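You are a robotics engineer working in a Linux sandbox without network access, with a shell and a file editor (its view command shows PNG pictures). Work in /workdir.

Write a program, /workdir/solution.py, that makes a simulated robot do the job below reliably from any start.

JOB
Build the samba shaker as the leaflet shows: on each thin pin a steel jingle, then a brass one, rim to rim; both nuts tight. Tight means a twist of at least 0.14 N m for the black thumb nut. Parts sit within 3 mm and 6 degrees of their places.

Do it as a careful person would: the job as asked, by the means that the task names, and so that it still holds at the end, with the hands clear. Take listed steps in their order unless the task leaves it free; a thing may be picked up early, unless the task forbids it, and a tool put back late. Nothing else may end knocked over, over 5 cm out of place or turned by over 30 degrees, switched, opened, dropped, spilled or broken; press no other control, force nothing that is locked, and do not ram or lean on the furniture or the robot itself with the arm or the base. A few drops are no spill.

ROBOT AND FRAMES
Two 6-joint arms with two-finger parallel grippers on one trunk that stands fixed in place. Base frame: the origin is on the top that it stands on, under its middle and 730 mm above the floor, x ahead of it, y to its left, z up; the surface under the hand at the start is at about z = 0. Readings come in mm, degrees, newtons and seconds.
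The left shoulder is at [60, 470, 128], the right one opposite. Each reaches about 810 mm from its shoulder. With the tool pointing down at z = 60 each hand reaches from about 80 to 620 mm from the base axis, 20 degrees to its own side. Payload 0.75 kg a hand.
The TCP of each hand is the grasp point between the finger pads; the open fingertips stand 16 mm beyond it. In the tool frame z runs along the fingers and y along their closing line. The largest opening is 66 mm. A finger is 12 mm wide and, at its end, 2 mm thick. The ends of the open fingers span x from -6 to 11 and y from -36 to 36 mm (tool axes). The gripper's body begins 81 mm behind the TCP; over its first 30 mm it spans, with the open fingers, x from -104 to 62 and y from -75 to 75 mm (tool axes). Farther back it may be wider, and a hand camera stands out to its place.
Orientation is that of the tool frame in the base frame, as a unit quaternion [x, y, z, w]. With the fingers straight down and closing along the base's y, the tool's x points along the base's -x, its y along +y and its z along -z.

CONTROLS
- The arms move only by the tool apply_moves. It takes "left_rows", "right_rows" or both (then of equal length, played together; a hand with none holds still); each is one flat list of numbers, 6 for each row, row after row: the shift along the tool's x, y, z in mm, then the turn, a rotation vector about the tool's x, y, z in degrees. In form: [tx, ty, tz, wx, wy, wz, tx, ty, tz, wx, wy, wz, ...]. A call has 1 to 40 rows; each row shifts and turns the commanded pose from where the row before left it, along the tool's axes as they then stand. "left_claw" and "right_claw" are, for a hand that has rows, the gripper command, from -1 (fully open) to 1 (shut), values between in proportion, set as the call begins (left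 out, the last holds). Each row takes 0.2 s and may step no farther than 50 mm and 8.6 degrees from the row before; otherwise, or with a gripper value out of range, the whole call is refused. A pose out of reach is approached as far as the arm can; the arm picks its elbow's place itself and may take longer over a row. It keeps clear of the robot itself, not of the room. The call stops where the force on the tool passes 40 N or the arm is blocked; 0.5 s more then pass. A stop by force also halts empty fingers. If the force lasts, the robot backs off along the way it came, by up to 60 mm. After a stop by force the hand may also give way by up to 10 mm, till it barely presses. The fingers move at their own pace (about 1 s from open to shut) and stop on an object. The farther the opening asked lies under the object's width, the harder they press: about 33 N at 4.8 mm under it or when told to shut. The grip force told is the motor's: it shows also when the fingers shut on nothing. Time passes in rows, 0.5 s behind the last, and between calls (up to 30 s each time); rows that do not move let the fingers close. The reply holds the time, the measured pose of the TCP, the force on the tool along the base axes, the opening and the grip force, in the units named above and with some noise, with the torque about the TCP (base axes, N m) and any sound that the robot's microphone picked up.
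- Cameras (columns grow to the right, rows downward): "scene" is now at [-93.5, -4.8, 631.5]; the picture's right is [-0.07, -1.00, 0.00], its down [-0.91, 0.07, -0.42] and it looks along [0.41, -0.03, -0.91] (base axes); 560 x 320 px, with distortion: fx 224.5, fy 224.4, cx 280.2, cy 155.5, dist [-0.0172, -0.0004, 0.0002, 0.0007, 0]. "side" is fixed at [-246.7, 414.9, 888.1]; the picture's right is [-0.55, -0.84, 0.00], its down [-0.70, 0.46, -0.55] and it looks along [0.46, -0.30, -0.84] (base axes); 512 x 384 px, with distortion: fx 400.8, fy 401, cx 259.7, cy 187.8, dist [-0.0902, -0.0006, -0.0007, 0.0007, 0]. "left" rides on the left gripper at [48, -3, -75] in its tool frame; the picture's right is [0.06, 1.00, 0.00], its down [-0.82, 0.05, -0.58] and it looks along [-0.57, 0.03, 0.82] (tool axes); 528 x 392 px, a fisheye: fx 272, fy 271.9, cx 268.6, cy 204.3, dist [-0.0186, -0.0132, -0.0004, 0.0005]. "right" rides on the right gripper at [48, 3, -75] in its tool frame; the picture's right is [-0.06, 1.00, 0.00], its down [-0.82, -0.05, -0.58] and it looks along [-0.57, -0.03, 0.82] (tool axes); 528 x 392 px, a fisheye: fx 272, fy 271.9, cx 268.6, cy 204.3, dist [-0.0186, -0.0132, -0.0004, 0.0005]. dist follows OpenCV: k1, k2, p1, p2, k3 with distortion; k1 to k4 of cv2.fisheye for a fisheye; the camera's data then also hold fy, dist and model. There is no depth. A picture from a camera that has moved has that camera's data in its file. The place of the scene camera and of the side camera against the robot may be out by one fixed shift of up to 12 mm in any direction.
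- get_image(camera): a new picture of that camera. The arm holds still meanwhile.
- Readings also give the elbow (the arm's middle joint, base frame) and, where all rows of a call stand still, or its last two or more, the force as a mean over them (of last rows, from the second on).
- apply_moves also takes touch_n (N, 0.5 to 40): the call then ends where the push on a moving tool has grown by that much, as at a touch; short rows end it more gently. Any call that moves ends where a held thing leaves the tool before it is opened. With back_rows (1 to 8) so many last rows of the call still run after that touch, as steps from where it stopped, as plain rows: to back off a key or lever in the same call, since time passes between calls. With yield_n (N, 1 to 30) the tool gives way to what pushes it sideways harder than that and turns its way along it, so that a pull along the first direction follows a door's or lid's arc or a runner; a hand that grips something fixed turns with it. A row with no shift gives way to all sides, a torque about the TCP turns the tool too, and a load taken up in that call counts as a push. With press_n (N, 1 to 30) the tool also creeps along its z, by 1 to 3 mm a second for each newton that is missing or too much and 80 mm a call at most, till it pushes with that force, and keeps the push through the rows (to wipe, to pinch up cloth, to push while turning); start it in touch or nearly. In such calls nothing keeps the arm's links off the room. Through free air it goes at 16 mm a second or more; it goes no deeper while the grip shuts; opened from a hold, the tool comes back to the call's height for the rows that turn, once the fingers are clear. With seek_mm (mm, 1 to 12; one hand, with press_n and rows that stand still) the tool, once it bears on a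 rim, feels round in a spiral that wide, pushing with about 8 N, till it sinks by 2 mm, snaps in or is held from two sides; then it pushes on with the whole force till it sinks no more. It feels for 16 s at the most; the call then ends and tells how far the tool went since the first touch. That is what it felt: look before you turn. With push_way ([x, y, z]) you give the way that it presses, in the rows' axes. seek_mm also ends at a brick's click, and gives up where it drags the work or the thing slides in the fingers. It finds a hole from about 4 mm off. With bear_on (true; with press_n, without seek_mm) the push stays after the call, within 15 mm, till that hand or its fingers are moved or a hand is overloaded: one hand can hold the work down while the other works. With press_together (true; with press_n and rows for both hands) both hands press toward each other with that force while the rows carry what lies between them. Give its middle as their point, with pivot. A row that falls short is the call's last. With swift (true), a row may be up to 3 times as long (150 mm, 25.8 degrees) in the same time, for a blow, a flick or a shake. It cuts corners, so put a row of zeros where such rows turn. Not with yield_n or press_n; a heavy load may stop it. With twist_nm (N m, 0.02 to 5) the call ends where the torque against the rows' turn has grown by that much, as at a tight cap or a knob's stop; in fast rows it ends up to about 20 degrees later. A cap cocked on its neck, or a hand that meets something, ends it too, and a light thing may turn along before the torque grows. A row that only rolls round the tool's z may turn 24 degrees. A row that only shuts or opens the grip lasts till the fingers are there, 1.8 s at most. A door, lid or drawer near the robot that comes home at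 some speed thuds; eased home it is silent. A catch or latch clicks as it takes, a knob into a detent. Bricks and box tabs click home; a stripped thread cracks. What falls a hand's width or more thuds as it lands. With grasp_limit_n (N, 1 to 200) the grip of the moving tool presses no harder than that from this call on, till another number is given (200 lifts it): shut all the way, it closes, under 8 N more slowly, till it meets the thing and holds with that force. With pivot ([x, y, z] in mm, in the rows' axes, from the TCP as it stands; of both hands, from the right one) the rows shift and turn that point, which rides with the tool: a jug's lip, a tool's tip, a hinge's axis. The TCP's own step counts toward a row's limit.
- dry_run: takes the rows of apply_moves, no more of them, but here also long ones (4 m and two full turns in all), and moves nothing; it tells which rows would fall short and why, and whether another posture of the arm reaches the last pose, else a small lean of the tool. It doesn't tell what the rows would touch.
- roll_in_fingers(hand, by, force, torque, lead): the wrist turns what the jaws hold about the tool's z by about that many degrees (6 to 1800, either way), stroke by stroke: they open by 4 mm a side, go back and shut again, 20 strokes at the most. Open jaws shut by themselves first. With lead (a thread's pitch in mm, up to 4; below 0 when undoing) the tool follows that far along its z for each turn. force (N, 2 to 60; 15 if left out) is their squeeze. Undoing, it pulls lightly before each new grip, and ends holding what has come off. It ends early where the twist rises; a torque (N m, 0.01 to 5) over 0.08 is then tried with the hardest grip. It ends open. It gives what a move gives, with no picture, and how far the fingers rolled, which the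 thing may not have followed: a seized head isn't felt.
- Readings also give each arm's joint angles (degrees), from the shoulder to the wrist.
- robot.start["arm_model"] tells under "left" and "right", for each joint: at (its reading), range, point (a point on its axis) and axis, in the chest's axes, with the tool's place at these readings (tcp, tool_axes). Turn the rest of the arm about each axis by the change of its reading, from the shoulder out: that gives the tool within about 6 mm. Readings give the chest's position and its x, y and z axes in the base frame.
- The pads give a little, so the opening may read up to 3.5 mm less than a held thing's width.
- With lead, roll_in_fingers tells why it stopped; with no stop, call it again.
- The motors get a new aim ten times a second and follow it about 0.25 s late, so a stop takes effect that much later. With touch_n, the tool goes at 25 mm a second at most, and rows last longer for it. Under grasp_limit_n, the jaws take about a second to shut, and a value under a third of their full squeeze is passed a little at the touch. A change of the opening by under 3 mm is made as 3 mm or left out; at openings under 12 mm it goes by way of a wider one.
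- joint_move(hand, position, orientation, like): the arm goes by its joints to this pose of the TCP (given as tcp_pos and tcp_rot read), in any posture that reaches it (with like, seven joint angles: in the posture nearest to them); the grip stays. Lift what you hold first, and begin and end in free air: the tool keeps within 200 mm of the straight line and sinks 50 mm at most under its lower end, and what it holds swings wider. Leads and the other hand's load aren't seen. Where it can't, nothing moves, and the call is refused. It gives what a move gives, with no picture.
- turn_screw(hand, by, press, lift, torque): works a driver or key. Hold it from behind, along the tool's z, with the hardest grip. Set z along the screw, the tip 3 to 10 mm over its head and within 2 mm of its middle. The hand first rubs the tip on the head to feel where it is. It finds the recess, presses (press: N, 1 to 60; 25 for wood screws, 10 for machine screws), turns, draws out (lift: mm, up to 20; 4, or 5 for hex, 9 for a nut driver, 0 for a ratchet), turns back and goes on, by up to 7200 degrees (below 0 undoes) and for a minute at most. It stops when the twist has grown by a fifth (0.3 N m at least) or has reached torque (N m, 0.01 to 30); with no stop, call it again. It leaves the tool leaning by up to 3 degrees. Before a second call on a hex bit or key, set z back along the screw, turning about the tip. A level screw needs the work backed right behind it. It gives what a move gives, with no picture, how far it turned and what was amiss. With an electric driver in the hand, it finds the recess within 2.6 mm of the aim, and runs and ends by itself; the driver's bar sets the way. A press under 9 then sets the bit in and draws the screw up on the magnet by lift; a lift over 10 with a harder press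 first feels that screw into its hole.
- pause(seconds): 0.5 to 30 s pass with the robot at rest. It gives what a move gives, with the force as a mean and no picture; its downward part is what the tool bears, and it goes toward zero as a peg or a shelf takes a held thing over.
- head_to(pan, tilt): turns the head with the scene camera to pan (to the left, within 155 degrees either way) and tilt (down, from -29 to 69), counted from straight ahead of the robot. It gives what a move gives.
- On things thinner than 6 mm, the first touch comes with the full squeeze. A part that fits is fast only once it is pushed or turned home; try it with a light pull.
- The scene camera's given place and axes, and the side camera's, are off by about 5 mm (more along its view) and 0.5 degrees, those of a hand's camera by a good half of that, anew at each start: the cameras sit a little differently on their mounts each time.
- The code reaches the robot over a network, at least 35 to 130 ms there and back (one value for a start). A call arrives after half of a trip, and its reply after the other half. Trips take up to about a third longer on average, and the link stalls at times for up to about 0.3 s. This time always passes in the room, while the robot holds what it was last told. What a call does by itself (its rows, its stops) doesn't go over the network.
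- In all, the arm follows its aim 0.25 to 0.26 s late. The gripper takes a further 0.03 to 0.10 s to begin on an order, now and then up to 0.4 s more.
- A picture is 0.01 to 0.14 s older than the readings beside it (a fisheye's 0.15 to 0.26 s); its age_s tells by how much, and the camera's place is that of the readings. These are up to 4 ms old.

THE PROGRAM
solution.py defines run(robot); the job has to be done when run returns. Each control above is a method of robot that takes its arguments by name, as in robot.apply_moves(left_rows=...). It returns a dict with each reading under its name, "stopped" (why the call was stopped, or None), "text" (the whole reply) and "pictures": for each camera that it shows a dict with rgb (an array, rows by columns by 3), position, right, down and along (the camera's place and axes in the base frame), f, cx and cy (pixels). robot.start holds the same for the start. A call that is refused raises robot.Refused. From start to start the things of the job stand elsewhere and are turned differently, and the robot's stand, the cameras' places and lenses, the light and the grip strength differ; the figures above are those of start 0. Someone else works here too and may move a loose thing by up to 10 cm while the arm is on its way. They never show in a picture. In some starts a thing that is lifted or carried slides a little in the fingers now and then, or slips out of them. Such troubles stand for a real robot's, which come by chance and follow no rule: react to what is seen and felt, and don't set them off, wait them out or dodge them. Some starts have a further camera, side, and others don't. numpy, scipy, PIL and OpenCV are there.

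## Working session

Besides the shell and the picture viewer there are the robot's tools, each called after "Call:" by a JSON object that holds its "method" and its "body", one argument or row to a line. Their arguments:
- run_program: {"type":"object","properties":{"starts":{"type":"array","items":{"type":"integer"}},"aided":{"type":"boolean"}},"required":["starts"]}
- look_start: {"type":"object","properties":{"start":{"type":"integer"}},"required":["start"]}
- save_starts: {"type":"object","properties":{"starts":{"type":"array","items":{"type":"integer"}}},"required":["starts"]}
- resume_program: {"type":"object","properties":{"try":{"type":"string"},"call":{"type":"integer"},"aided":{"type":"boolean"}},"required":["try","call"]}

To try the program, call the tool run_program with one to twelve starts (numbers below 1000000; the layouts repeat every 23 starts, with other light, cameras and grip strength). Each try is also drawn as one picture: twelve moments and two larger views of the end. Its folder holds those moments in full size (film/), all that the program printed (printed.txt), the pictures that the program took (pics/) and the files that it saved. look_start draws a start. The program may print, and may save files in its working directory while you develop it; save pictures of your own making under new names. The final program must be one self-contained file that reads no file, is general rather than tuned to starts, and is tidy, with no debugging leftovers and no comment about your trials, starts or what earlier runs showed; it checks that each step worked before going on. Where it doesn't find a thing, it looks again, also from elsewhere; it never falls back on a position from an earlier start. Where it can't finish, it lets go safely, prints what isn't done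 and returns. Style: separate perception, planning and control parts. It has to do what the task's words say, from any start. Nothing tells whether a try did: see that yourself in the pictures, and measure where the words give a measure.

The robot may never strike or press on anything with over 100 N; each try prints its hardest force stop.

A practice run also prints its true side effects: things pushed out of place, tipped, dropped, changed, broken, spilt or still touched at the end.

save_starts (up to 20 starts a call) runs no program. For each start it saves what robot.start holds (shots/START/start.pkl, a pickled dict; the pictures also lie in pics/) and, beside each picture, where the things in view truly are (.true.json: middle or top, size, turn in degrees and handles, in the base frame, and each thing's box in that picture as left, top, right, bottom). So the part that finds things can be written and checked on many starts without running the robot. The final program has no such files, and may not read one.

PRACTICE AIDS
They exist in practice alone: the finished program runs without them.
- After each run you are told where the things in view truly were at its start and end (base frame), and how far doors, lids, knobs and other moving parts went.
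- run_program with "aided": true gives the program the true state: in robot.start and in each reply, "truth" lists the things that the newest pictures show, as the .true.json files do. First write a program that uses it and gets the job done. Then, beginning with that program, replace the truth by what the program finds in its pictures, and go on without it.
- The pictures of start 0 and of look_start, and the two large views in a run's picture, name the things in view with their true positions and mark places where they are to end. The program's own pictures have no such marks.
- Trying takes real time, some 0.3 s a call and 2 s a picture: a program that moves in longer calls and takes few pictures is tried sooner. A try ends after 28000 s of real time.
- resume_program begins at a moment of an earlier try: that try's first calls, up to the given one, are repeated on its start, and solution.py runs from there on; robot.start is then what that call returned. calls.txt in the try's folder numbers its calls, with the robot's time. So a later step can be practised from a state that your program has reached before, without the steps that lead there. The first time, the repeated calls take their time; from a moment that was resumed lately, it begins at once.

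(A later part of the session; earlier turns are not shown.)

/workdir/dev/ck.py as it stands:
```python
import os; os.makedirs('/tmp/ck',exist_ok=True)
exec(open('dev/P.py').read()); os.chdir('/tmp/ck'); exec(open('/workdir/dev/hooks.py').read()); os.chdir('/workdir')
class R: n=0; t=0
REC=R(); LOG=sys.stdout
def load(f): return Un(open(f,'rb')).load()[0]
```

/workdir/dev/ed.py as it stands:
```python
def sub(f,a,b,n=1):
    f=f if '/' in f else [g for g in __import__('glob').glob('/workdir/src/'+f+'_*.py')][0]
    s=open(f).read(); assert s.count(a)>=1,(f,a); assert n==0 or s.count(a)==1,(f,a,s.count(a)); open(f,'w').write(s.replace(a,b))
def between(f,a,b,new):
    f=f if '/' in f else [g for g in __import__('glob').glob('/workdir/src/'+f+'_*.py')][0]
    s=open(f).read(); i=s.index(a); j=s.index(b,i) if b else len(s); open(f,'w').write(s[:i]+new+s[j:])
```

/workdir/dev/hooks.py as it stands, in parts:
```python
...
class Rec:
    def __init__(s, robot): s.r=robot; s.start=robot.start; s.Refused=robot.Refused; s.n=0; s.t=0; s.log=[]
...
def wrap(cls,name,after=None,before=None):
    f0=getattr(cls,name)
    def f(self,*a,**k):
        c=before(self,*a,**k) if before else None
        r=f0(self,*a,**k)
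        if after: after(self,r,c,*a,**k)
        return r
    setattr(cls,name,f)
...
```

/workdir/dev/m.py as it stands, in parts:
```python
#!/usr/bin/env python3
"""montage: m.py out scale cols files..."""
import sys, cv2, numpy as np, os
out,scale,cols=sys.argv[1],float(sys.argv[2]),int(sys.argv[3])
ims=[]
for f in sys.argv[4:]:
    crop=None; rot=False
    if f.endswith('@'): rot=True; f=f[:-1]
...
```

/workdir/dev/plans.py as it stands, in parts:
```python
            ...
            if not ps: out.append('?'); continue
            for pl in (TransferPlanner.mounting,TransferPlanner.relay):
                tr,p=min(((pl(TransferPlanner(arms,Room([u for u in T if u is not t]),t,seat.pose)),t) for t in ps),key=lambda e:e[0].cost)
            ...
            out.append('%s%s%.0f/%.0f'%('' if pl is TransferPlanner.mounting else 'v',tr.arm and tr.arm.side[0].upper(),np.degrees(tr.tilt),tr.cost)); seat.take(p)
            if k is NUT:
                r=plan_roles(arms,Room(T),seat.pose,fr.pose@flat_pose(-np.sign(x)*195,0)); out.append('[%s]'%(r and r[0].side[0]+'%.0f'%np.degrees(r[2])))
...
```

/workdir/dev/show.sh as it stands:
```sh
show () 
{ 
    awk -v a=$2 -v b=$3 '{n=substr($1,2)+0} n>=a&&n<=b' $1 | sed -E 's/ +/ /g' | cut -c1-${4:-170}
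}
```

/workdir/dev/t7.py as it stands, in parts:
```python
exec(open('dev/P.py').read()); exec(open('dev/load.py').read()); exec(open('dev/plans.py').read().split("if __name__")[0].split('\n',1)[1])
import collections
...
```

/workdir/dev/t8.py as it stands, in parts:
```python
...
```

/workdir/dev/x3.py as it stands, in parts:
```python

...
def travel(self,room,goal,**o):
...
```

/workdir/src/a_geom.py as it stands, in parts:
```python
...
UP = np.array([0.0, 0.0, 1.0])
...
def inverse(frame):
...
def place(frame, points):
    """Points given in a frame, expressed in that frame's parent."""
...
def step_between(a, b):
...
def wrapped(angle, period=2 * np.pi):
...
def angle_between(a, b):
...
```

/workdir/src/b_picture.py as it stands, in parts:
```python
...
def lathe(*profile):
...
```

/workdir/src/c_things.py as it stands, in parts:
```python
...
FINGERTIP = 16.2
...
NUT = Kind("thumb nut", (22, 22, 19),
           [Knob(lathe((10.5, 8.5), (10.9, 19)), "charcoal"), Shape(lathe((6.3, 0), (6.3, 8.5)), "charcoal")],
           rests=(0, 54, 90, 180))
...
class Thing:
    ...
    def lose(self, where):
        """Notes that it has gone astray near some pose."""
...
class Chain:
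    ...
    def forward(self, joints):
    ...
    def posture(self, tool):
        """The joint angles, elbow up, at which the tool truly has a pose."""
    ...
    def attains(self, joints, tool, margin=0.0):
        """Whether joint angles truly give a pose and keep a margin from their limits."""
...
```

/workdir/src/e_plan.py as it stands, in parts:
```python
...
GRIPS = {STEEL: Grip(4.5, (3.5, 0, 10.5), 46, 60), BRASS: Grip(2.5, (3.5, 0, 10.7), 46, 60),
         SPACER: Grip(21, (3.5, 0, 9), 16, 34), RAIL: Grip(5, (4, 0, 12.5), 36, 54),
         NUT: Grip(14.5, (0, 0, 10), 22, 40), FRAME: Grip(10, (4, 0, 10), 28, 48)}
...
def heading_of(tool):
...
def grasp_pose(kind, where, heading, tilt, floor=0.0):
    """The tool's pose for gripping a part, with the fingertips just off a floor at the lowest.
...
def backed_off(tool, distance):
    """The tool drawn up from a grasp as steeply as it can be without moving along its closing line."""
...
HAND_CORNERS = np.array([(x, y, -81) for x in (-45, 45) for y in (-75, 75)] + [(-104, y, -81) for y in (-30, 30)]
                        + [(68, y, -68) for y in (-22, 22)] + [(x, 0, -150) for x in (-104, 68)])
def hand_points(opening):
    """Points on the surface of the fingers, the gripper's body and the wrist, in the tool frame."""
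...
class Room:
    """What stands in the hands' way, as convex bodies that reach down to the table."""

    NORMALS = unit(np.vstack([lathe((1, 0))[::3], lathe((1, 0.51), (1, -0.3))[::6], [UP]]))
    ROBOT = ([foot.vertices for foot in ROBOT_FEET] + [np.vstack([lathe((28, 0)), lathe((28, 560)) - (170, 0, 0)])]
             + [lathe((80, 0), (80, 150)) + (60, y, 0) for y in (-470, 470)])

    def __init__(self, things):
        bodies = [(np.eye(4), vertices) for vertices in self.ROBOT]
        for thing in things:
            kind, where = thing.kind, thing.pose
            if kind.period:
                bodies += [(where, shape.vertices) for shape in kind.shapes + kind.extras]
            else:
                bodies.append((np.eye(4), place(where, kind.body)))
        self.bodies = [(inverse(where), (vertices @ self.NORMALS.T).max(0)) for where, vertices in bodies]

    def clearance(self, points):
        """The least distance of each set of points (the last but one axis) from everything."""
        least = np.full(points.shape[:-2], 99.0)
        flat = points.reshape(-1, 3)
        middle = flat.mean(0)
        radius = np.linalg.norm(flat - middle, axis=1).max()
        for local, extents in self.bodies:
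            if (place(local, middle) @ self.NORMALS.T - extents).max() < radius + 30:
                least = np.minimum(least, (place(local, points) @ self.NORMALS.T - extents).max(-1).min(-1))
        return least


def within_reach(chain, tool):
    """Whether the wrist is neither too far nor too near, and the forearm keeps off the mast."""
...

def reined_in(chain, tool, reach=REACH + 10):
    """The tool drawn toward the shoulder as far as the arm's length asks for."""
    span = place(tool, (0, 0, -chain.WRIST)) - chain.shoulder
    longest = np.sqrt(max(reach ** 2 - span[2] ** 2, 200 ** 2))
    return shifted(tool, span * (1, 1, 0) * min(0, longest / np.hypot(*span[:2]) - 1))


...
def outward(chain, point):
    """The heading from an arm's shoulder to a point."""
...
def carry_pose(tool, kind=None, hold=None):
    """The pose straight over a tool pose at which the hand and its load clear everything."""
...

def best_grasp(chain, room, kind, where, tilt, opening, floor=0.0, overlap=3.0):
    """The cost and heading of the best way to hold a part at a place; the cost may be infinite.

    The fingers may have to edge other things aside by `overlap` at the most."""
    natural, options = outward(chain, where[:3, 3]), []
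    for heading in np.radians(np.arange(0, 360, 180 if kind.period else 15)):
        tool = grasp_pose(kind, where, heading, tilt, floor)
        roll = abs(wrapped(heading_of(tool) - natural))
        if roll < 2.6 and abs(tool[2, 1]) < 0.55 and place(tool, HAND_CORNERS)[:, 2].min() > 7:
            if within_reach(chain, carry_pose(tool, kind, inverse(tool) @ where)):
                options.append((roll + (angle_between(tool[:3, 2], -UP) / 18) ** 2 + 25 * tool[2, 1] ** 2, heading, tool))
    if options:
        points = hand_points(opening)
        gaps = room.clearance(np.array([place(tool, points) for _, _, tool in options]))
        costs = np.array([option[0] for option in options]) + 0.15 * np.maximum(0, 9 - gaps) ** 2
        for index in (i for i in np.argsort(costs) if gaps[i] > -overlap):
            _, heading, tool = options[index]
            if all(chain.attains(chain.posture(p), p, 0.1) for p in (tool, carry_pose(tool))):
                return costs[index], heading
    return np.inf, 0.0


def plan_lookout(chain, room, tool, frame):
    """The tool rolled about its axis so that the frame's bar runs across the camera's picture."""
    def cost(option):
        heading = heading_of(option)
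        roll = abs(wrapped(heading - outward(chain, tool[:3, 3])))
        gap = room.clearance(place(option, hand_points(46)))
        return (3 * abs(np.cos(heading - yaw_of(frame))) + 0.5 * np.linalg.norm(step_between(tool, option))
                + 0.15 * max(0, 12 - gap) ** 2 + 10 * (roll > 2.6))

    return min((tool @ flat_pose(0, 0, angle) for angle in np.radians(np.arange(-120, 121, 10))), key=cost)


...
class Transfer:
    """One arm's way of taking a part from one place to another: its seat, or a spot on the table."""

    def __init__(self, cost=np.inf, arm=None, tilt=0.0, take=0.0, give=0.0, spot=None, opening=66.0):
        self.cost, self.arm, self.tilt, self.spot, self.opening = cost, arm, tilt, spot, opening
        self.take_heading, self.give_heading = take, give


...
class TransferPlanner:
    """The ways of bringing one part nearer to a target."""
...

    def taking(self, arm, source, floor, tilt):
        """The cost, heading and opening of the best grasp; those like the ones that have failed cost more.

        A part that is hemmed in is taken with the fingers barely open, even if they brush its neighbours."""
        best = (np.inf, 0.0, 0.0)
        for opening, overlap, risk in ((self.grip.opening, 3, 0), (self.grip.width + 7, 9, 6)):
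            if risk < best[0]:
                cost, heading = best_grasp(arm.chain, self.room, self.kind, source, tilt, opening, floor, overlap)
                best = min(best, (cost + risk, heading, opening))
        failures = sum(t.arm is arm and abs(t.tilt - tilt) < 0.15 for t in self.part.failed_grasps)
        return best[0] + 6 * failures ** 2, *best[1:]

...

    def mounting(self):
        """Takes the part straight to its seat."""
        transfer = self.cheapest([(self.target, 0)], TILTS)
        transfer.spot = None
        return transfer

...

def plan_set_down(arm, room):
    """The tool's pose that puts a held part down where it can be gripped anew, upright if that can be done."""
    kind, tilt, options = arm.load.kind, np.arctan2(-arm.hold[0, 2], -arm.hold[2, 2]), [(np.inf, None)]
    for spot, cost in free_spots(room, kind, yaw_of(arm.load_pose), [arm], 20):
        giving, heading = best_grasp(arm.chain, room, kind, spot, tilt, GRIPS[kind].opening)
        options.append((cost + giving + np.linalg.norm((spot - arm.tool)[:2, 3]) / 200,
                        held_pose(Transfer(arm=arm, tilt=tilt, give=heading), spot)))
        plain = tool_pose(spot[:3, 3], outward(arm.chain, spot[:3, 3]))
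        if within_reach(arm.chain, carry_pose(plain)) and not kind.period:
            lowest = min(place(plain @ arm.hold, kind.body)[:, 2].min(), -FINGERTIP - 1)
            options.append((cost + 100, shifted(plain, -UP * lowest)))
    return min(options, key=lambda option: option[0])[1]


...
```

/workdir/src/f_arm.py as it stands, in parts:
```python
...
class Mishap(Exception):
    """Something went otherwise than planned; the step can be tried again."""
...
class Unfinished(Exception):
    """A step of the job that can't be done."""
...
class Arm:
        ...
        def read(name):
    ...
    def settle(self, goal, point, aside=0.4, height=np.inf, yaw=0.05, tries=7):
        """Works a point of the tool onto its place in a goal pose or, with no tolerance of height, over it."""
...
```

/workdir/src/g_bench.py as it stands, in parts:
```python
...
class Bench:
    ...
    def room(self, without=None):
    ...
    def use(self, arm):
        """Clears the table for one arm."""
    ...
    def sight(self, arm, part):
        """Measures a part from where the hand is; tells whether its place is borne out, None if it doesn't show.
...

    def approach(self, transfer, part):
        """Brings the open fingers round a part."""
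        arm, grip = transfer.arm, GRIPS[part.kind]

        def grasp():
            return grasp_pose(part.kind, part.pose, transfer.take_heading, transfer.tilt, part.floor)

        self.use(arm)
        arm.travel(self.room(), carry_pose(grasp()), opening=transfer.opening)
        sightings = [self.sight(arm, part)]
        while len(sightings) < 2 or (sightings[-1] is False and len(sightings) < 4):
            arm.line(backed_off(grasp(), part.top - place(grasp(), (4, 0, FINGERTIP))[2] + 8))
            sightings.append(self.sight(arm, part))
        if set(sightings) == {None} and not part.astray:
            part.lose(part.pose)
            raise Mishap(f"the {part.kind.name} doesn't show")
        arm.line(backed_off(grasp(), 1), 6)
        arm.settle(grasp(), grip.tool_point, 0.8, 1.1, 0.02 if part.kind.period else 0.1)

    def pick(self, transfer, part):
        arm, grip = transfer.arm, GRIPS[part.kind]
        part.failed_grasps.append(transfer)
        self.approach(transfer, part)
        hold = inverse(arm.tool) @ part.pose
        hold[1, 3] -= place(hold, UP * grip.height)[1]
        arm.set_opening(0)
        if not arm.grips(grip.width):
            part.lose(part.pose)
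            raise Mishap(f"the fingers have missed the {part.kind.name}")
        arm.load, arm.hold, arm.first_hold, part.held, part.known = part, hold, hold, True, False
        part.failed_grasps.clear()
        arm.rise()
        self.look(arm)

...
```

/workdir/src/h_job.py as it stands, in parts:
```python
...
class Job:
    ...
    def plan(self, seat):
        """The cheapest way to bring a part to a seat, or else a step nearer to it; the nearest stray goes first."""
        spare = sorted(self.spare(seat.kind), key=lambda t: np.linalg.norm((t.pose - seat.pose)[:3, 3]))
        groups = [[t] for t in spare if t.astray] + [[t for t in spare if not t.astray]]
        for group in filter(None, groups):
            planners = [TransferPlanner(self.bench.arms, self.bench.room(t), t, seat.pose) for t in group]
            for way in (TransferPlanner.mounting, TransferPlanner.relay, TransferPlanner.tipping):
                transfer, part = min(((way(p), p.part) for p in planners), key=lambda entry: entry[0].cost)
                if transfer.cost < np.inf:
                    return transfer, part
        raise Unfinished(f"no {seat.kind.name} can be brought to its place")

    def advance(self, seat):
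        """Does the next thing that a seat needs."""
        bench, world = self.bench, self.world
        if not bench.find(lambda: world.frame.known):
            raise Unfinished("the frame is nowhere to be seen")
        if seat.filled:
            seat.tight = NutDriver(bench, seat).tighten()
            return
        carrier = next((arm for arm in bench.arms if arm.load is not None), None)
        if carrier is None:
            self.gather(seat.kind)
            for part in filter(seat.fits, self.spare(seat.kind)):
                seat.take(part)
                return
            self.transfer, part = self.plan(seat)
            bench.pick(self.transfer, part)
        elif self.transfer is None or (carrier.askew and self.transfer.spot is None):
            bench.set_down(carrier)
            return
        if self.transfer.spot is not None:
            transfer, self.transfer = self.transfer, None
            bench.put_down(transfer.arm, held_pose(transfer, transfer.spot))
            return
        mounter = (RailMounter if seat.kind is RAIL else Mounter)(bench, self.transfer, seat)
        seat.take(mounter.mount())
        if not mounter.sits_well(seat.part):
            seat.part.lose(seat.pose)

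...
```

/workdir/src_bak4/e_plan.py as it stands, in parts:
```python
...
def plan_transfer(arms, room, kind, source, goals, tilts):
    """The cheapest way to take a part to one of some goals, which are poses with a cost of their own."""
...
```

```bash
cd /workdir; rm -rf src_bak7; cp -r src src_bak7; python3 - <<'EOF'
exec(open('dev/ed.py').read())
sub('e','lathe((80, 0), (80, 150)) + (60, y, 0)','lathe((62, 0), (62, 150)) + (60, y, 0)')
sub('e','''def reined_in(chain''','''GUARDED_POINTS = np.array([(x, side * y, z) for side in (-1, 1) for x, y, z in (
    (7, 33, 11), (-14, 53, -47), (20, 50, -63), (49, 0, -95), (7, 66, -96), (-109, 16, -124))])
GUARDED_DRUMS = np.array([(0, 0, 62, 78)] + [(60, y, *size) for y in (-470, 470) for size in ((121, 108), (58, 149))])


def strain(chain, tool):
    """What it costs an arm to take a pose: the robot itself keeps the hand out of drums round its feet."""
    joints = chain.posture(tool)
    points = np.vstack([place(p, GUARDED_POINTS) for p in (tool, chain.forward(joints))])[:, None]
    spans = np.linalg.norm(points[..., :2] - GUARDED_DRUMS[:, :2], axis=-1)
    gap = np.maximum(spans - GUARDED_DRUMS[:, 2], points[..., 2] - GUARDED_DRUMS[:, 3]).min()
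    return 0.15 * max(0, 9 - gap) ** 2 if gap > -6 and chain.attains(joints, tool, 0.1) else np.inf


def reined_in(chain''')
between('e','def best_grasp(','def plan_lookout(','''def best_grasp(chain, room, kind, where, tilt, opening, floor=0.0, overlap=3.0, failed=()):
    """The cost and heading of the best way to hold a part at a place; the cost may be infinite.

    The fingers may have to edge other things aside by `overlap` at the most. Poses like `failed` ones cost more."""
    natural, options, best = outward(chain, where[:3, 3]), [], (np.inf, 0.0)
    for heading in np.radians(np.arange(0, 360, 180 if kind.period else 15)):
        tool = grasp_pose(kind, where, heading, tilt, floor)
        roll = abs(wrapped(heading_of(tool) - natural))
        if roll < 2.6 and abs(tool[2, 1]) < 0.55 and place(tool, HAND_CORNERS)[:, 2].min() > 7:
            if within_reach(chain, carry_pose(tool, kind, inverse(tool) @ where)):
                likeness = sum(max(0.3, 1 - np.linalg.norm(step_between(tool, other)[3:])) for other in failed)
                slant = (angle_between(tool[:3, 2], -UP) / 18) ** 2 + 25 * tool[2, 1] ** 2
                options.append((roll + slant + 6 * likeness ** 2, heading, tool))
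    if options:
        points = hand_points(opening)
        gaps = room.clearance(np.array([place(tool, points) for _, _, tool in options]))
        costs = np.array([option[0] for option in options]) + 0.15 * np.maximum(0, 9 - gaps) ** 2
        for index in np.argsort(costs):
            _, heading, tool = options[index]
            if gaps[index] > -overlap and costs[index] < best[0]:
                best = min(best, (costs[index] + max(strain(chain, tool), strain(chain, carry_pose(tool))), heading))
    return best


''')
between('e','    def taking(','    def mounting(','''    def taking(self, arm, tilt, start):
        """The cost, heading and opening of the best grasp of the part where it is, or at another start.

        A part that is hemmed in is taken with the fingers barely open, even if they brush its neighbours."""
        part, best = self.part, (np.inf, 0.0, 0.0)
        source, floor = (part.pose, part.floor) if start is None else (start, 0.0)
        failed = [tool for owner, tool in part.failed_grasps if owner is arm and start is None]
        for opening, overlap, risk in ((self.grip.opening, 3, 0), (self.grip.width + 7, 9, 6)):
            if risk < best[0]:
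                cost, heading = best_grasp(arm.chain, self.room, self.kind, source, tilt, opening, floor, overlap, failed)
                best = min(best, (cost + risk, heading, opening))
        return best[0] + np.linalg.norm(source[:3, 3] - arm.chain.shoulder) / 400, *best[1:]

    def cheapest(self, goals, tilts, start=None):
        """The best transfer from the part's place, or another start, to one of some poses with a cost of their own."""
        best = Transfer()
        for arm, tilt in itertools.product(self.arms, tilts):
            taking, take, opening = self.taking(arm, tilt, start)
            for goal, cost in goals:
                cost += taking + np.linalg.norm(goal[:3, 3] - arm.chain.shoulder) / 400
                if cost < best.cost:
                    giving, give = best_grasp(arm.chain, self.room, self.kind, goal, tilt, self.grip.width + 8)
                    if cost + giving < best.cost:
                        best = Transfer(cost + giving, arm, tilt, take, give, goal, opening)
        return best

''')
sub('g','''        part.failed_grasps.append(transfer)
''','''        part.failed_grasps.append((arm, grasp_pose(part.kind, part.pose, transfer.take_heading, transfer.tilt)))
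''')
between('h','''            for way in (Tr''','''        raise Unfinished(f"no {seat.kind.name} can be brought''','''            transfer = Transfer()
            for way, bearable in ((TransferPlanner.mounting, 20), (TransferPlanner.relay, 100), (TransferPlanner.tipping, np.inf)):
                transfer = min([transfer] + [way(planner) for planner in planners], key=lambda t: t.cost)
                if transfer.cost < bearable:
                    return transfer
''')
EOF
grep -n "Transfer(" src/*.py dev/hooks.py; grep -n "def plan\|_plan\b\|Job.plan\|\.pick\b\|approach" dev/hooks.py
```

```text
src/e_plan.py:266:        best = Transfer()
src/e_plan.py:274:                        best = Transfer(cost + giving, arm, tilt, take, give, goal, opening)
src/e_plan.py:293:            return Transfer()
src/e_plan.py:307:                        held_pose(Transfer(arm=arm, tilt=tilt, give=heading), spot)))
src/h_job.py:77:            transfer = Transfer()
```

```bash
cd /workdir; cat dev/hooks.py; cat dev/P.py
```

```text
# ---- development hooks
import pickle, time, sys, traceback, os
np.set_printoptions(precision=1, suppress=True, linewidth=220)
class Rec:
    def __init__(s, robot): s.r=robot; s.start=robot.start; s.Refused=robot.Refused; s.n=0; s.t=0; s.log=[]
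    def __getattr__(s, name):
        if name.startswith('__') or name=='r': raise AttributeError(name)
        def f(**kw):
            s.n+=1
            r=getattr(s.r,name)(**kw); s.t=r.get('t',s.t)
            if r.get('stopped') and 'torque grew' not in r['stopped']: say('  STOPPED',name,r['stopped'][:200])
            if 'out of reach' in r['text']: say('  REACH',[l[-130:] for l in r['text'].split('\n') if 'out of reach' in l])
            if 'sound' in r['text'].lower() or 'heard' in r['text'].lower(): say('  SOUND',[l for l in r['text'].split('\n') if 'sound' in l.lower() or 'heard' in l.lower()])
            if name in('roll_in_fingers',) or 'seek_mm' in kw: say('   TEXT',[l for l in r['text'].split('\n') if not l.startswith(('left_','right_','chest','head pan','t:'))])
            s.log.append((s.n,name,kw,{k:v for k,v in r.items() if k not in('pictures',)})); return r
        return f
REC=None
LOG=open('log.txt','w')
def say(*a):
    print('[%d]'%(REC.n if REC else 0),*a,file=LOG,flush=True)
    if str(a[0]).startswith(('END','   STOP','   SOUND','!')): print('[%d]'%(REC.n if REC else 0),*a)
def wrap(cls,name,after=None,before=None):
    f0=getattr(cls,name)
    def f(self,*a,**k):
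        c=before(self,*a,**k) if before else None
        r=f0(self,*a,**k)
        if after: after(self,r,c,*a,**k)
        return r
    setattr(cls,name,f)
def overlay(view,world,scale=2,extra=()):
    p=view.aim(); im=cv2.resize(np.ascontiguousarray(p.rgb[...,::-1]).astype(np.uint8),None,fx=scale,fy=scale,interpolation=cv2.INTER_CUBIC)
    items=[(s,t.pose) for t in world.things if t.kind is not LEAFLET for s in t.kind.shapes+t.kind.extras]+[(s,w()) for s,w in view.riders[2:]]+list(extra)
    for s,w in items:
        pts,_=s.edges(w,p.camera,0.02,16)
        for x,y in (p.pixels(pts)+.5)*scale-.5:
            if abs(x)<4000 and abs(y)<4000: cv2.circle(im,(int(x*16),int(y*16)),10,(255,0,255),-1,cv2.LINE_AA,4)
    return im
VIEWS=[]; NOTE=[]; FITS=[]; HOLD=[]
wrap(Fit,'__init__',lambda self,*a,**k:FITS.append(self))
def m_before(self,view,thing,*a): FITS.clear(); return thing.pose.copy()
def m_after(self,r,p0,view,thing,*a):
    f=FITS[-1] if FITS else None
    if r is not None and f is not None and view.joints is not None: NOTE.append('%s%s %.2f %s'%(thing.kind.name[:3],('' if len(FITS)<2 else 'WIDE') if r else '!!!',f.support,(f.pose[:3,3]-p0[:3,3]) if thing.kind is not BOARD else ''))
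    if not thing.kind.period and thing.parent is not self.frame and view.joints is not None: say('   measure',NOTE[-1] if r is not None and NOTE else 'unseen'); NOTE.clear()
wrap(World,'measure',m_after,m_before)
def l_after(self,view,c,arm):
    h=''
    if arm.load is not None: f,g=HOLD; h='hold %.2f/%.2f %s tilt %s'%(f.support,g.support,arm.hold[:3,3],np.degrees(np.arcsin(arm.hold[:2,2])))
    view.n=REC.n; say('   look',arm.side,'z %.0f'%arm.tool[2,3],h,' | '.join(NOTE)); NOTE.clear()
    cv2.imwrite('v%04d.jpg'%REC.n,overlay(view,self.world,1.5),[1,88])
    VIEWS.append(dict(n=REC.n,side=arm.side,camera=view.camera(),mount=arm.eye.mount(),opening=arm.opening,load=arm.load and arm.load.kind.name,hold=arm.hold,things=[(t.kind.name,t.pose) for t in self.world.things]))
def h_after(self,r,c,*a):
    HOLD[:]=FITS[-2:]
    if r[0].support<0.25 or r[1]: say('   SLID' if r[1] else '   askew','%.2f %.2f'%tuple(f.support for f in HOLD))
wrap(HandEye,'measure_load',h_after)
wrap(Bench,'look',l_after,lambda *a:NOTE.clear())
def s_after(self,r,n0,goal,point=(0,0,0),*a,**k): say('   settle',r,REC.n-n0,place(self.tool,point)-place(goal,point),'rot',np.degrees(turn_vector(self.tool[:3,:3]@goal[:3,:3].T)))
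wrap(Arm,'settle',s_after,lambda *a,**k:REC.n)
def li_after(self,r,c,goal,*a,**k):
    if k.get('free') is False: say('   push',self.tool[:3,3]-goal[:3,3],'F',self.force)
wrap(Arm,'line',li_after)
wrap(Arm,'dip',lambda self,r,c,goal,point,*a,**k:say('   dip',place(self.tool,point)-place(goal,point),'rot',np.degrees(turn_vector(self.tool[:3,:3]@goal[:3,:3].T)),'F',self.force))
wrap(Mounter,'peck',lambda self,r,c,aim:say('   PECK',self.seat.kind.name,r,'gap %.1f'%self.gap))
wrap(Arm,'set_opening',lambda self,r,c,o,**k:say('   opening',o,'->',self.opening))
wrap(Job,'plan',lambda self,r,c,seat,*a:say('PLAN t=%.0f'%REC.t,seat,'cost %.1f'%r[0].cost,r[0].arm and r[0].arm.side,'tilt %.0f'%np.degrees(r[0].tilt),'from',r[1].pose[:3,3],'head %.0f %.0f'%tuple(np.degrees([r[0].take_heading,r[0].give_heading])),'to',seat.pose[:3,3],'' if r[0].spot is None else 'via %s lean %.0f'%(r[0].spot[:3,3],angle_between(r[0].spot[:3,2],UP))))
wrap(Arm,'roll',lambda self,r,c,a,*b,**k:say('   roll %.0f'%np.degrees(a),r,'at %.0f'%np.degrees(self.joints[5]),'M',self.twist,'F',self.force))
wrap(NutDriver,'snug',lambda self,r,c,f:say('snug %.2f friction %.2f level %.1f'%(r,f,self.nut.level)))
def o_after(self,view,c):
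    cv2.imwrite('v%04d.jpg'%REC.n,overlay(view,self.world,2),[1,88]); say('   overview missing',[t.kind.name for t in self.world.everything if not t.known and not t.held])
wrap(Bench,'overview',o_after)
def print(*a,**k):
    import builtins
    if 'file' not in k and not str(a[0]).startswith('['): say('-' if str(a[0]).startswith('Not done') else '!',*[str(x)[:110] for x in a])
    else: builtins.print(*a,**k)
wrap(World,'inspect',lambda self,r,c,view,part:say('   inspect %.2f'%FITS[-1].support,r))
wrap(Mounter,'sits_well',lambda self,r,c,part:r or say('NOTSEATED',self.seat))
wrap(NutDriver,'tighten',lambda self,r,c:r or say('NOTTIGHT',self.seat))
def truth_near(name,c):
    t=[e for e in REC.log if e[1]=='get_image'][-1][3].get('truth')
    if not t: return ''
    t=t['things'] if isinstance(t,dict) else t
    x=[x for x in t if name in x['name']]
    if not x: return 'truth none'
    x=min(x,key=lambda x:np.linalg.norm(x['centre']-c)); return 'truth %s tilt %d yaw %d'%([int(v) for v in x['centre']],x['tilt'],x['yaw'])
IDENT=[]
def i_before(self,views,part,spot,room,*a):
    FITS.clear()
    IDENT.append(dict(n=REC.n,kind=part.kind.name,spot=spot,views=[v.n for v in views],cameras=[v.camera() for v in views],tools=[v.riders[0][1]() for v in views],table=views[0].picture.table,things=[(t.kind.name,t.pose,t.parent is self.frame) for t in self.things]))
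def i_after(self,r,c,views,part,spot,room,*a):
    mid=place(part.pose,UP*part.kind.height/2) if r else spot[:3,3]
    fits=sorted(((f.support,f) for f in FITS),key=lambda e:-e[0]); shown=[]
    for m,f in fits:
        if all(angle_between(f.pose[:3,2],g.pose[:3,2])>25 for _,g in shown): shown.append((m,f))
    say('IDENT',part.kind.name,r,mid,'lean %.0f'%angle_between(part.pose[:3,2],UP),'|',' '.join('%.2f@%.0f'%(m,angle_between(f.pose[:3,2],UP)) for m,f in shown[:3]),'|',truth_near(part.kind.name,mid))
    ims=[]
    for v in views:
        im=overlay(v,self,2); x,y=np.clip((v.picture.pixels(mid)*2).astype(int),130,[1056-130,784-130]); ims.append(im[y-130:y+130,x-130:x+130])
    cv2.imwrite('i%04d.jpg'%REC.n,np.hstack(ims),[1,90])
wrap(World,'identify',i_after,i_before)
import types
_m=types.ModuleType('sol'); sys.modules['sol']=_m
for _k,_v in list(globals().items()):
    if isinstance(_v,type) and _v.__module__==Job.__module__ or isinstance(_v,type) and _v.__module__=='sol': setattr(_m,_k,_v)
for _v in list(vars(_m).values()):
    if isinstance(_v,type): _v.__module__='sol'
KINDS={k:v for k,v in globals().items() if isinstance(v,Kind)}
class Pk(pickle.Pickler):
    def persistent_id(s,o):
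        if isinstance(o,Kind): return [k for k,v in KINDS.items() if v is o][0]
        if isinstance(o,Rec): return 'robot'
        if isinstance(o,(Fit,View)): return 'none'
class Un(pickle.Unpickler):
    def persistent_load(s,k): return REC if k=='robot' else None if k=='none' else KINDS[k]
def checkpoint(job):
    with open('ck%d.pkl'%REC.n,'wb') as f: Pk(f).dump((job,REC.n))
wrap(Job,'fill',None,lambda self,seat:seat.done or checkpoint(self))
def run(robot):
    global REC
    REC=Rec(robot); t0=time.time()
    try:
        if robot.start['t']>0.5:
            job,REC.n=Un(open(open('/workdir/dev/resume.txt').read().strip(),'rb')).load()
            if 'experiment' in globals(): experiment(job)
            else: job.bench.calibrate=lambda:None; job.build()
        else:
            job=Job(REC); job.build()
        checkpoint(job)
    except Exception: traceback.print_exc(file=sys.stdout,limit=-3)
    say('END robot t %.0f real %.0f cpu %.0f'%(REC.t,time.time()-t0,time.process_time()))
    pickle.dump(dict(ident=IDENT,views=VIEWS,log=REC.log,start=robot.start),open('log.pkl','wb'))
import sys,pickle,glob,json
for f in sorted(glob.glob('/workdir/src/[a-z]_*.py')): exec(compile(open(f).read(),f,'exec'))
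np.set_printoptions(precision=2,suppress=True,linewidth=200)
```

```bash
cd /workdir; python3 - <<'EOF'
exec(open('dev/ed.py').read())
between('h','''            planners = [Tr''','''        raise Unfinished(f"no {seat.kind.name} can be brought''','''            transfer = plan_transfer([TransferPlanner(self.bench.arms, self.bench.room(t), t, seat.pose) for t in group])
            if transfer.cost < np.inf:
                return transfer
''')
sub('h','''            self.transfer, part = self.plan(seat)
            bench.pick(self.transfer, part)''','''            self.transfer = self.plan(seat)
            bench.pick(self.transfer)''')
sub('e','''def plan_set_down(''','''def plan_transfer(planners):
    """The best transfer of any of some parts; roundabout ways count only where more direct ones cost much."""
    best = Transfer()
    for way, much in ((TransferPlanner.mounting, 0), (TransferPlanner.relay, 20), (TransferPlanner.tipping, 100)):
        if best.cost > much:
            best = min([best] + [way(planner) for planner in planners], key=lambda transfer: transfer.cost)
    return best


def plan_set_down(''')
sub('e','''    def __init__(self, cost=np.inf, arm=None, tilt=0.0, take=0.0, give=0.0, spot=None, opening=66.0):
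        self.cost, self.arm, self.tilt, self.spot, self.opening = cost, arm, tilt, spot, opening
        self.take_heading, self.give_heading = take, give
''','''    def __init__(self, cost=np.inf, arm=None, part=None, tilt=0.0, take=0.0, give=0.0, spot=None, opening=66.0):
        self.cost, self.arm, self.part, self.spot, self.opening = cost, arm, part, spot, opening
        self.tilt, self.take_heading, self.give_heading = tilt, take, give

    @property
    def grasp(self):
        return grasp_pose(self.part.kind, self.part.pose, self.take_heading, self.tilt, self.part.floor)
''')
sub('e','Transfer(cost + giving, arm, tilt,','Transfer(cost + giving, arm, self.part, tilt,')
between('g','    def approach(','        hold = inverse(arm.tool)','''    def approach(self, transfer):
        """Brings the open fingers round a part."""
        arm, part = transfer.arm, transfer.part
        self.use(arm)
        arm.travel(self.room(), carry_pose(transfer.grasp), opening=transfer.opening)
        sightings = [self.sight(arm, part)]
        while len(sightings) < 2 or (sightings[-1] is False and len(sightings) < 4):
            arm.line(backed_off(transfer.grasp, part.top - place(transfer.grasp, (4, 0, FINGERTIP))[2] + 8))
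            sightings.append(self.sight(arm, part))
        if set(sightings) == {None} and not part.astray:
            part.lose(part.pose)
            raise Mishap(f"the {part.kind.name} doesn't show")
        arm.line(backed_off(transfer.grasp, 1), 6)
        arm.settle(transfer.grasp, GRIPS[part.kind].tool_point, 0.8, 1.1, 0.02 if part.kind.period else 0.1)

    def pick(self, transfer):
        arm, part, grip = transfer.arm, transfer.part, GRIPS[transfer.part.kind]
        part.failed_grasps.append((arm, transfer.grasp))
        self.approach(transfer)
''')
s=open('dev/hooks.py').read()
a=s.index("wrap(Job,'plan'"); b=s.index('\n',a)
line=s[a:b].replace('r[1]','r.part').replace('r[0]','r')
open('dev/hooks.py','w').write(s[:a]+line+s[b:])
s=open('dev/plans.py').read()
a=s.index("            for pl in"); b=s.index("            if k is NUT")
s=s[:a]+"""            tr=plan_transfer([TransferPlanner(arms,Room([u for u in T if u is not t]),t,seat.pose) for t in ps]); p=tr.part or ps[0]
            out.append('%s%s%.0f/%.0f'%('' if tr.spot is None else 'v',tr.arm and tr.arm.side[0].upper(),np.degrees(tr.tilt),tr.cost)); seat.take(p)
"""+s[b:]
open('dev/plans.py','w').write(s)
EOF
grep -n "pick\|approach\|\.plan" dev/x3.py dev/t8.py dev/ck.py; export OMP_NUM_THREADS=1; (python3 dev/plans.py 0 1 2 3 4 5 6 7 8 9 10 11 > /tmp/p1.txt & python3 dev/plans.py 12 13 14 15 16 17 18 19 20 21 22 > /tmp/p2.txt; wait); cat /tmp/p1.txt /tmp/p2.txt
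```

```text
dev/t8.py:8:        tr,p=job.plan(seat); g=grasp_pose(p.kind,p.pose,tr.take_heading,tr.tilt,p.floor)
0 L0/2 L0/2 L0/2 L0/2 R13/7 R0/6 R0/6 R0/6 L0/2 L0/2 R0/2 L0/3 R25/9 [l0] R25/19 [r0] 15s
1 L0/3 L0/3 L13/4 L25/8 R13/8 R0/6 R0/6 R0/6 R0/2 L0/2 R0/3 R0/4 R19/5 [l0] R0/2 [r0] 12s
2 L0/2 L0/3 L7/4 L25/8 R0/6 R0/6 R0/6 R0/6 L0/2 L0/3 R0/3 R0/4 L0/2 [l0] R0/1 [r0] 18s
3 L0/3 L0/3 L0/3 L13/4 R13/8 R0/7 R0/6 R0/6 L0/2 L0/3 R7/3 L0/3 R25/6 [l0] R0/2 [r0] 10s
4 vL0/5 L13/4 L0/3 L0/3 R0/6 R0/6 R0/6 R7/7 L7/3 R0/3 L0/3 R0/4 R0/2 [r0] R19/5 [l0] 39s
5 L7/3 L19/6 vL0/6 vL0/6 R0/6 R0/6 R0/6 R0/6 R0/2 L0/3 vL7/6 R0/4 R0/2 [l0] R0/2 [r0] 42s
6 L7/3 L19/5 R25/9 vL0/6 R0/6 R0/6 R0/6 R0/6 R0/2 R0/2 R0/3 R0/3 R0/2 [l0] R0/2 [r0] 18s
7 L0/3 L0/3 L19/5 vL0/5 R0/6 R0/6 R0/6 R0/6 R0/2 L0/2 R0/2 R0/4 R0/2 [l0] R0/4 [r0] 21s
8 L0/3 L7/3 R25/9 vL0/6 R0/6 R0/6 R0/6 R0/6 R0/2 L0/2 vL19/8 R0/2 R0/2 [l0] R0/2 [r0] 24s
9 L0/3 L7/3 L25/7 vL0/5 R0/6 R0/6 R0/6 R0/6 R0/2 L0/2 R0/2 R0/4 R0/2 [l0] R0/2 [r0] 17s
10 L0/3 L0/2 L0/2 L0/2 R0/6 R0/7 R25/11 vR0/9 L0/3 R0/2 L7/3 R13/5 R0/2 [r0] vR0/4 [l0] 25s
11 L0/2 L0/3 L0/3 L13/4 R25/11 R7/7 R0/6 R0/7 R0/2 L0/3 R7/4 L0/4 L13/4 [l0] R0/2 [r0] 9s
12 L0/3 L7/3 L7/3 L19/6 R19/9 R7/7 R0/7 R0/6 R0/2 L0/3 R0/3 L13/5 vR0/5 [l0] R13/4 [r0] 28s
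13 L0/3 L0/3 L7/3 L19/6 R7/7 R0/6 R0/6 R0/6 R0/2 L0/3 R7/3 R0/4 L0/3 [l0] R0/2 [r0] 11s
14 L0/2 L0/2 L0/3 L0/3 R19/8 R7/6 R0/6 R0/6 R0/2 L0/2 R7/3 L0/3 L0/3 [l0] R0/2 [r0] 11s
15 L0/3 L13/5 R25/9 vL0/8 R0/6 R0/6 R0/6 R0/6 R0/2 L0/2 R19/6 R0/4 R0/2 [l0] R0/3 [r0] 20s
16 L0/3 L0/2 L0/2 L0/2 R0/6 R0/6 R7/7 R25/10 R0/2 L0/3 L0/2 R0/3 R0/2 [r0] L7/11 [l0] 9s
17 L0/2 L0/2 L0/2 L0/3 R13/7 R0/6 R0/6 R0/6 R0/2 L0/2 R19/34 R0/4 L0/4 [l0] R7/3 [r0] 23s
18 vL0/5 L13/4 L0/3 L0/3 R0/6 R0/6 R0/6 R0/6 L7/2 R0/2 L0/3 L7/4 R0/2 [r0] L0/3 [l0] 46s
19 L0/2 L0/3 L7/3 L25/7 R0/6 R0/6 R0/6 R0/6 R0/2 L0/2 vL0/5 R0/3 L0/3 [l0] R0/3 [r0] 19s
20 L0/2 L0/2 L0/3 L13/4 R13/7 R0/6 R0/6 R0/6 R0/2 L0/2 R0/2 R0/4 L0/3 [l0] R0/2 [r0] 10s
21 L0/3 L0/3 L19/5 vL0/6 R7/7 R0/6 R0/6 R0/6 R0/2 L0/3 vL0/5 R19/6 L0/3 [l0] R0/2 [r0] 28s
22 L0/3 L13/4 vL0/6 vL0/6 R0/6 R0/6 R0/6 R0/6 R0/2 R7/3 R25/7 R0/4 R7/3 [l0] R0/2 [r0] 32s
```

```bash
cd /workdir; . dev/show.sh; echo 118; show runs/028_start118/log.txt 498 600 200 | cut -c1-200 | head -80
```

```text
118
[498] settle True 4 [0.7 0.5 7.7] rot [ 1. -0.7 0.2]
[502] dip [ 0.3 -0.2 -0.4] rot [-0. -0.1 0.3] F [-1.7 -4. 5.2]
[502] PECK thumb nut False gap 5.2
[505] look right z 94 hold 1.00/1.00 [-1.6 0.1 24. ] tilt [-0.3 -0. ] peg 0.97 | peg 0.90 | fra 0.70 [-0. 0. -0.2] | rai 0.94 [-0.4 -0.1 0.4]
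[508] settle True 3 [0.8 1.2 7.4] rot [ 1. -0.5 -0.1]
[512] dip [ 1.4 1. -0.3] rot [ 0.3 -0.2 -0.1] F [-0.3 -2.4 5.1]
[512] PECK thumb nut False gap 5.3
[515] look right z 94 hold 1.00/1.00 [-1.6 0.1 24.1] tilt [-0.3 -0. ] peg 0.97 | peg 0.90 | fra 0.70 [ 0.4 -0. -0.2] | rai 0.88 [-0.2 -0.2 0.4]
[522] settle False 7 [0.7 0.3 7.7] rot [ 0.8 -0.8 0.4]
[526] dip [ 0.1 0.2 -0.5] rot [-0.3 -0.4 0.6] F [-1.8 -4.1 5.9]
[526] PECK thumb nut False gap 5.1
[530] look right z 108 hold 0.95/0.95 [-1.6 0. 24. ] tilt [-0.3 -0. ] peg 0.93 | fra 0.96 [-0. -0.4 -0.2] | rai 0.74 [-0.3 0.3 0.1]
[534] look right z 94 hold 1.00/1.00 [-1.6 0.1 24.1] tilt [-0.3 -0. ] peg 0.96 | peg 0.90 | fra 0.68 [ 0.3 0. -0.2] | rai 0.89 [-0.1 -0.2 0.4]
[536] settle True 2 [0.9 0.9 7.3] rot [ 0.6 -0.6 0.1]
[540] dip [ 0.2 -0.1 -0.5] rot [-0.4 -0. 0.3] F [-1.9 -3.7 6.6]
[540] PECK thumb nut False gap 5.1
[543] look right z 95 hold 1.00/1.00 [-1.6 0.1 24. ] tilt [-0.3 -0.1] peg 0.96 | peg 0.87 | fra 0.69 [ 0.1 0.1 -0.2] | rai 0.93 [-0.3 -0.1 0.4]
[546] settle True 3 [0.3 1. 7.9] rot [ 0.8 -0.6 0.4]
[551] dip [ 0.1 0.9 -0.6] rot [-0.3 0.2 0.2] F [-1.2 -2.9 6.5]
[551] PECK thumb nut False gap 5.0
[554] look right z 94 hold 1.00/0.91 [-1.6 0.1 24. ] tilt [-0.3 -0.1] peg 0.98 | peg 0.90 | fra 0.66 [ 0.6 -0.1 -0.1] | rai 0.95 [-0.1 -0.1 0.4]
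[555] settle True 1 [0.7 0.7 7.6] rot [ 1.2 -0.6 -0.1]
[559] dip [ 0.2 0.3 -0.3] rot [ 0.4 -0. -0.1] F [-1.7 -2. 5.5]
[559] PECK thumb nut False gap 5.3
[559] ! Trying again: the thumb nut at -135 mm along the frame doesn't go on
[562] overview missing []
[565] look right z 108 hold 1.00/1.00 [-1.6 0. 24. ] tilt [-0.3 -0.1] peg 0.95 
[577] dip [ 0.8 -0.3 -1.3] rot [-0.2 0.3 0.4] F [-5.4 -1.7 15.7]
[578] opening 30 -> 30.3
[581] overview missing ['thumb nut']
[582] opening 66 -> 66.0
[585] look right z 105 
[588] look right z 105 peg 0.96 
[591] look right z 107 peg 1.00 
[594] look right z 106 peg 0.93 | fra 0.59 [-1. -0.5 0.7] | rai!!! 0.45 [10. 1. -0.2] | spa 1.00 [-0. 0.6 1.5]
[594] IDENT thumb nut True [ 371.5 -425.1 9.5] lean 0 | 1.00@6 0.91@175 0.85@155 | 
[594] PLAN t=759 thumb nut at -135 mm along the frame cost 2.0 right tilt 0 from [ 371.5 -425.1 0. ] head 165 330 to [ 262.5 -130.9 57.4] 
[597] look right z 103 peg 0.98 
[597] measure thu 1.00 [-0.8 -0.2 0. ]
[600] look right z 43 peg 0.97 
[600] measure thu 1.00 [-0.3 0.6 0.2]
```

```bash
cd /workdir; . dev/show.sh; show runs/028_start118/log.txt 455 498 220 | cut -c1-220; echo ...;  show runs/028_start118/log.txt 600 660 220 | cut -c1-220 | head -30; for s in 114 116; do echo $s; grep -B2 "PECK thumb" runs/028_start$s/log.txt | grep -v settle | cut -c1-150 | grep -v '^--'; done
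```

```text
[456] look right z 108 hold 0.95/0.95 [-1.6 -0. 24. ] tilt [-0.3 -0. ] peg 0.93 | fra 0.95 [ 0.6 0.1 -0.3] | rai 0.74 [-0.4 1.1 0.1]
[460] look right z 94 hold 1.00/0.95 [-1.6 0.1 24.1] tilt [-0.3 -0.1] peg 0.97 | peg 0.90 | fra 0.66 [ 0.5 0.5 -0.2] | rai 0.95 [-0.2 0.1 0.5]
[461] settle True 1 [0.5 0.9 6.8] rot [ 0.8 -0.3 0.1]
[464] dip [-0.6 0.7 -0.5] rot [0.3 0.6 0.1] F [-1.9 -4.1 5.7]
[464] PECK thumb nut False gap 5.1
[467] look right z 94 hold 1.00/1.00 [-1.5 0.1 24.1] tilt [-0.3 -0. ] peg 0.97 | peg 0.90 | fra 0.68 [ 0.3 0.2 -0.2] | rai 0.96 [-0.3 -0. 0.4]
[471] settle True 4 [0.6 1.1 7.1] rot [ 1.1 -0.7 0.1]
[475] dip [-1. 1. -0.4] rot [ 0.6 0.5 -0.2] F [-2.8 -4.1 6.5]
[475] PECK thumb nut False gap 5.2
[478] look right z 95 hold 1.00/1.00 [-1.6 0.1 24.1] tilt [-0.3 -0. ] peg 0.97 | peg 0.90 | fra 0.70 [ 0.4 0.2 -0.2] | rai 0.91 [-0.4 -0. 0.4]
[481] settle True 3 [0.8 0.8 7.9] rot [ 1.1 -0.4 -0.2]
[486] dip [-0.2 0.2 -0.3] rot [-0.1 -0. 0.2] F [-1.7 -3.4 4.5]
[486] PECK thumb nut False gap 5.3
[490] look right z 109 hold 0.95/0.95 [-1.6 0. 24. ] tilt [-0.3 -0. ] peg 0.94 | fra 0.94 [ 0.2 -0.7 -0.3] | rai 0.73 [-0.3 0.3 -0.1]
[494] look right z 94 hold 1.00/1.00 [-1.6 0.1 24.1] tilt [-0.3 -0. ] peg 0.97 | peg 0.90 | fra 0.70 [ 0.4 0.2 -0.2] | rai 0.94 [-0.2 -0.1 0.5]
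[498] settle True 4 [0.7 0.5 7.7] rot [ 1. -0.7 0.2]
...
[600] look right z 43 peg 0.97 
[600] measure thu 1.00 [-0.3 0.6 0.2]
[601] settle True 0 [-0.1 0. -0.2] rot [-0.1 0.1 -0. ]
[602] opening 0 -> 20.4
[605] look right z 108 hold 1.00/1.00 [-1.5 -0. 24. ] tilt [-0. -0.1] peg 0.98 
[608] look right z 108 hold 1.00/1.00 [-1.5 -0. 24. ] tilt [ 0. -0.2] peg 0.94 | fra 0.98 [ 1.3 -0.7 -0.3] | rai 0.75 [ 0.2 0.4 -0. ]
[612] look right z 94 hold 1.00/1.00 [-1.6 0.1 24. ] tilt [ 0.1 -0.1] peg 0.97 | peg 0.90 | fra 0.66 [ 0.6 0.1 -0.2] | rai 0.86 [-0. -0.1 0.6]
[614] settle True 2 [0.8 0.6 7. ] rot [ 0.8 -0.6 -0. ]
[618] dip [-0.3 0.5 -1.1] rot [ 0. 0.2 -0.1] F [-2.7 -3.9 5.6]
[618] PECK thumb nut False gap 4.5
[621] look right z 94 hold 1.00/1.00 [-1.6 0. 24. ] tilt [ 0.1 -0.1] peg 0.97 | peg 0.90 | fra 0.71 [ 0.3 -0. -0.2] | rai 0.96 [-0.2 -0.1 0.4]
[627] settle True 6 [0.8 1. 7.3] rot [ 0.8 -0.5 0. ]
[632] dip [ 0.1 -0. -6.2] rot [-0.6 0.8 -0.3] F [-2.8 -4. 5.3]
[634] look right z 81 hold 1.00/1.00 [-1.6 -0. 24. ] tilt [ 0.1 -0.2] peg 0.97 | fra 0.68 [ 0.6 0.8 -0.2] | rai 0.96 [ 0.5 -0.3 0.7]
[634] PECK thumb nut True gap -0.7
[635] opening 30 -> 30.3
[638] look right z 106 peg 0.95 | peg 0.93 | fra 0.64 [ 0.1 0.4 -0.2] | rai 0.89 [-0.1 0.2 0.5]
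[638] inspect 1.00 [-1. -1. 0.]
[642] look left z 102 peg 0.93 | peg 0.88 | fra 0.69 [-0.5 0. -0. ] | rai 0.97 [0.4 0.7 0. ]
[645] look left z 48 peg 1.00 | peg 0.97 | fra 0.66 [-0.5 -0. -0. ] | rai 0.94 [0.4 1. 0. ] | spa 0.95 [-0.3 -0.3 0.2]
[647] settle True 1 [-0.5 0.1 -0.6] rot [0.3 0.2 0.4]
[648] opening 0 -> 27.5
[651] look right z 102 peg 0.76 | fra 0.96 [ 0.1 -0.6 -0.3] | rai 0.72 [0.1 0.2 0.1]
[651] inspect 1.00 [-1.3 0.2 -0. ]
[653] roll -210 False at -147 M -0.09 F [-1.6 -1.8 1.1]
[655] look right z 80 peg 0.84 | fra 0.65 [-2.1 0.3 0.1]
[657] settle True 2 [ 0.9 0.7 -0.9] rot [ 0.1 -0.2 0.7]
[658] opening 0 -> 20.4
[659] roll 273 False at 125 M 0.05 F [ 1.4 -0.1 -0.8]
[660] opening 33 -> 33.3
114
[543]    dip [ 1.2  1.1 -0.3] rot [0.1 0.1 0.2] F [-1.4 -1.6  5.5]
[543]    PECK thumb nut False gap 5.3
[550]    dip [ 0.8  0.4 -0.2] rot [ 0.1 -0.1  0.3] F [-1.4 -2.6  6.2]
[550]    PECK thumb nut False gap 5.4
[558]    dip [-0.2 -0.1 -1.2] rot [ 0.1  0.3 -0.1] F [-1.5 -1.9  6.5]
[558]    PECK thumb nut False gap 4.4
[577]    dip [ 0.1  0.1 -0.4] rot [ 0.7  0.1 -0.2] F [-1.7 -1.4  6.8]
[577]    PECK thumb nut False gap 5.2
[590]    dip [ 0.5  0.6 -0.8] rot [ 0.  -0.  -0.3] F [-0.7 -1.   4.8]
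[590]    PECK thumb nut False gap 4.8
[603]    dip [ 0.1  0.3 -0.5] rot [0.2 0.  0. ] F [-2.6 -2.1  6.6]
[603]    PECK thumb nut False gap 5.1
[623]    dip [ 1.2  0.9 -0.2] rot [ 0.2 -0.2  0.1] F [-0.4 -0.7  3.9]
[623]    PECK thumb nut False gap 5.4
[640]    dip [ 0.  -0.2 -6. ] rot [-0.2  0.9 -0.1] F [-1.6 -0.6  7.6]
[642]    look right z 82 hold 1.00/1.00 [-1.1 -0.  25. ] tilt [-0.1 -0.3] peg 0.92  | fra 0.96 [ 0.1 -0.2 -0.2] | rai 0.97 [ 0.8 -0.3 -1.1]
[642]    PECK thumb nut True gap -0.1
[764]    dip [ 0.7 -0.2 -6.7] rot [-0.6 -0.3  0.4] F [-2.6 -5.8  7. ]
[766]    look right z 80 hold 0.96/0.92 [ 0.6 -0.  23.2] tilt [-6.9 -0. ] peg 0.89  | rai!!! 0.66 [ 1.4  2.1 -0.9]
[766]    PECK thumb nut True gap -0.6
116
[463]    dip [-0.1  0.3 -5.7] rot [-0.5  0.1  0.3] F [-3.1 -3.8  7. ]
[465]    look right z 82 hold 1.00/1.00 [-0.3 -0.1 24.3] tilt [-0.1 -0. ] peg 0.93  | fra 0.90 [ 0.9  0.4 -0.3] | rai 0.98 [ 0.9  0.5 -0.9]
[465]    PECK thumb nut True gap 0.3
[585]    dip [ 0.5  0.5 -0.3] rot [0.2 0.3 0.2] F [-3.6 -6.9  5. ]
[585]    PECK thumb nut False gap 5.3
[593]    dip [0.9 1.7 0.3] rot [ 0.9 -0.4  0.3] F [-0.4  1.   7.2]
[593]    PECK thumb nut False gap 5.9
[601]    dip [0.8 0.5 0.1] rot [ 0.3 -0.4  0.2] F [-1.1 -1.1  6.9]
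[601]    PECK thumb nut False gap 5.7
[614]    dip [1.8 2.6 0.1] rot [ 0.8 -0.7 -0. ] F [-1.3 -4.7  5.7]
[614]    PECK thumb nut False gap 5.7
[623]    dip [0.9 0.5 0.1] rot [ 0.3 -0.3 -0. ] F [-2.2 -4.7  6.1]
[623]    PECK thumb nut False gap 5.7
[630]    dip [ 1.6 -0.   0. ] rot [ 0.2 -0.5  0.1] F [-1.1 -4.5  4.1]
[630]    PECK thumb nut False gap 5.6
[642]    dip [ 1.2  1.1 -0.2] rot [ 0.2 -0.4 -0.1] F [-2.7 -4.6  5.6]
[642]    PECK thumb nut False gap 5.4
[655]    dip [ 0.9  1.4 -5.4] rot [-0.4 -0.2  0.1] F [ 0.2 -0.5  8.4]
[657]    look right z 81 hold 1.00/1.00 [ 4.2  0.1 23.4] tilt [-18.7   0. ] peg 0.93  | fra 0.96 [1.6 2.2 0.1] | rai!!! 0.68 [-0.2  0.7 -1.5]
[657]    PECK thumb nut True gap 0.1
```

```bash
cd /workdir; python3 dev/m.py m1 0.8 2 runs/028_start118/v0505.jpg runs/028_start118/v0530.jpg; ls runs/028_start118/v06[0-3]*
```

```text
runs/028_start118/v0600.jpg
runs/028_start118/v0605.jpg
runs/028_start118/v0608.jpg
runs/028_start118/v0612.jpg
runs/028_start118/v0621.jpg
runs/028_start118/v0634.jpg
runs/028_start118/v0638.jpg
```

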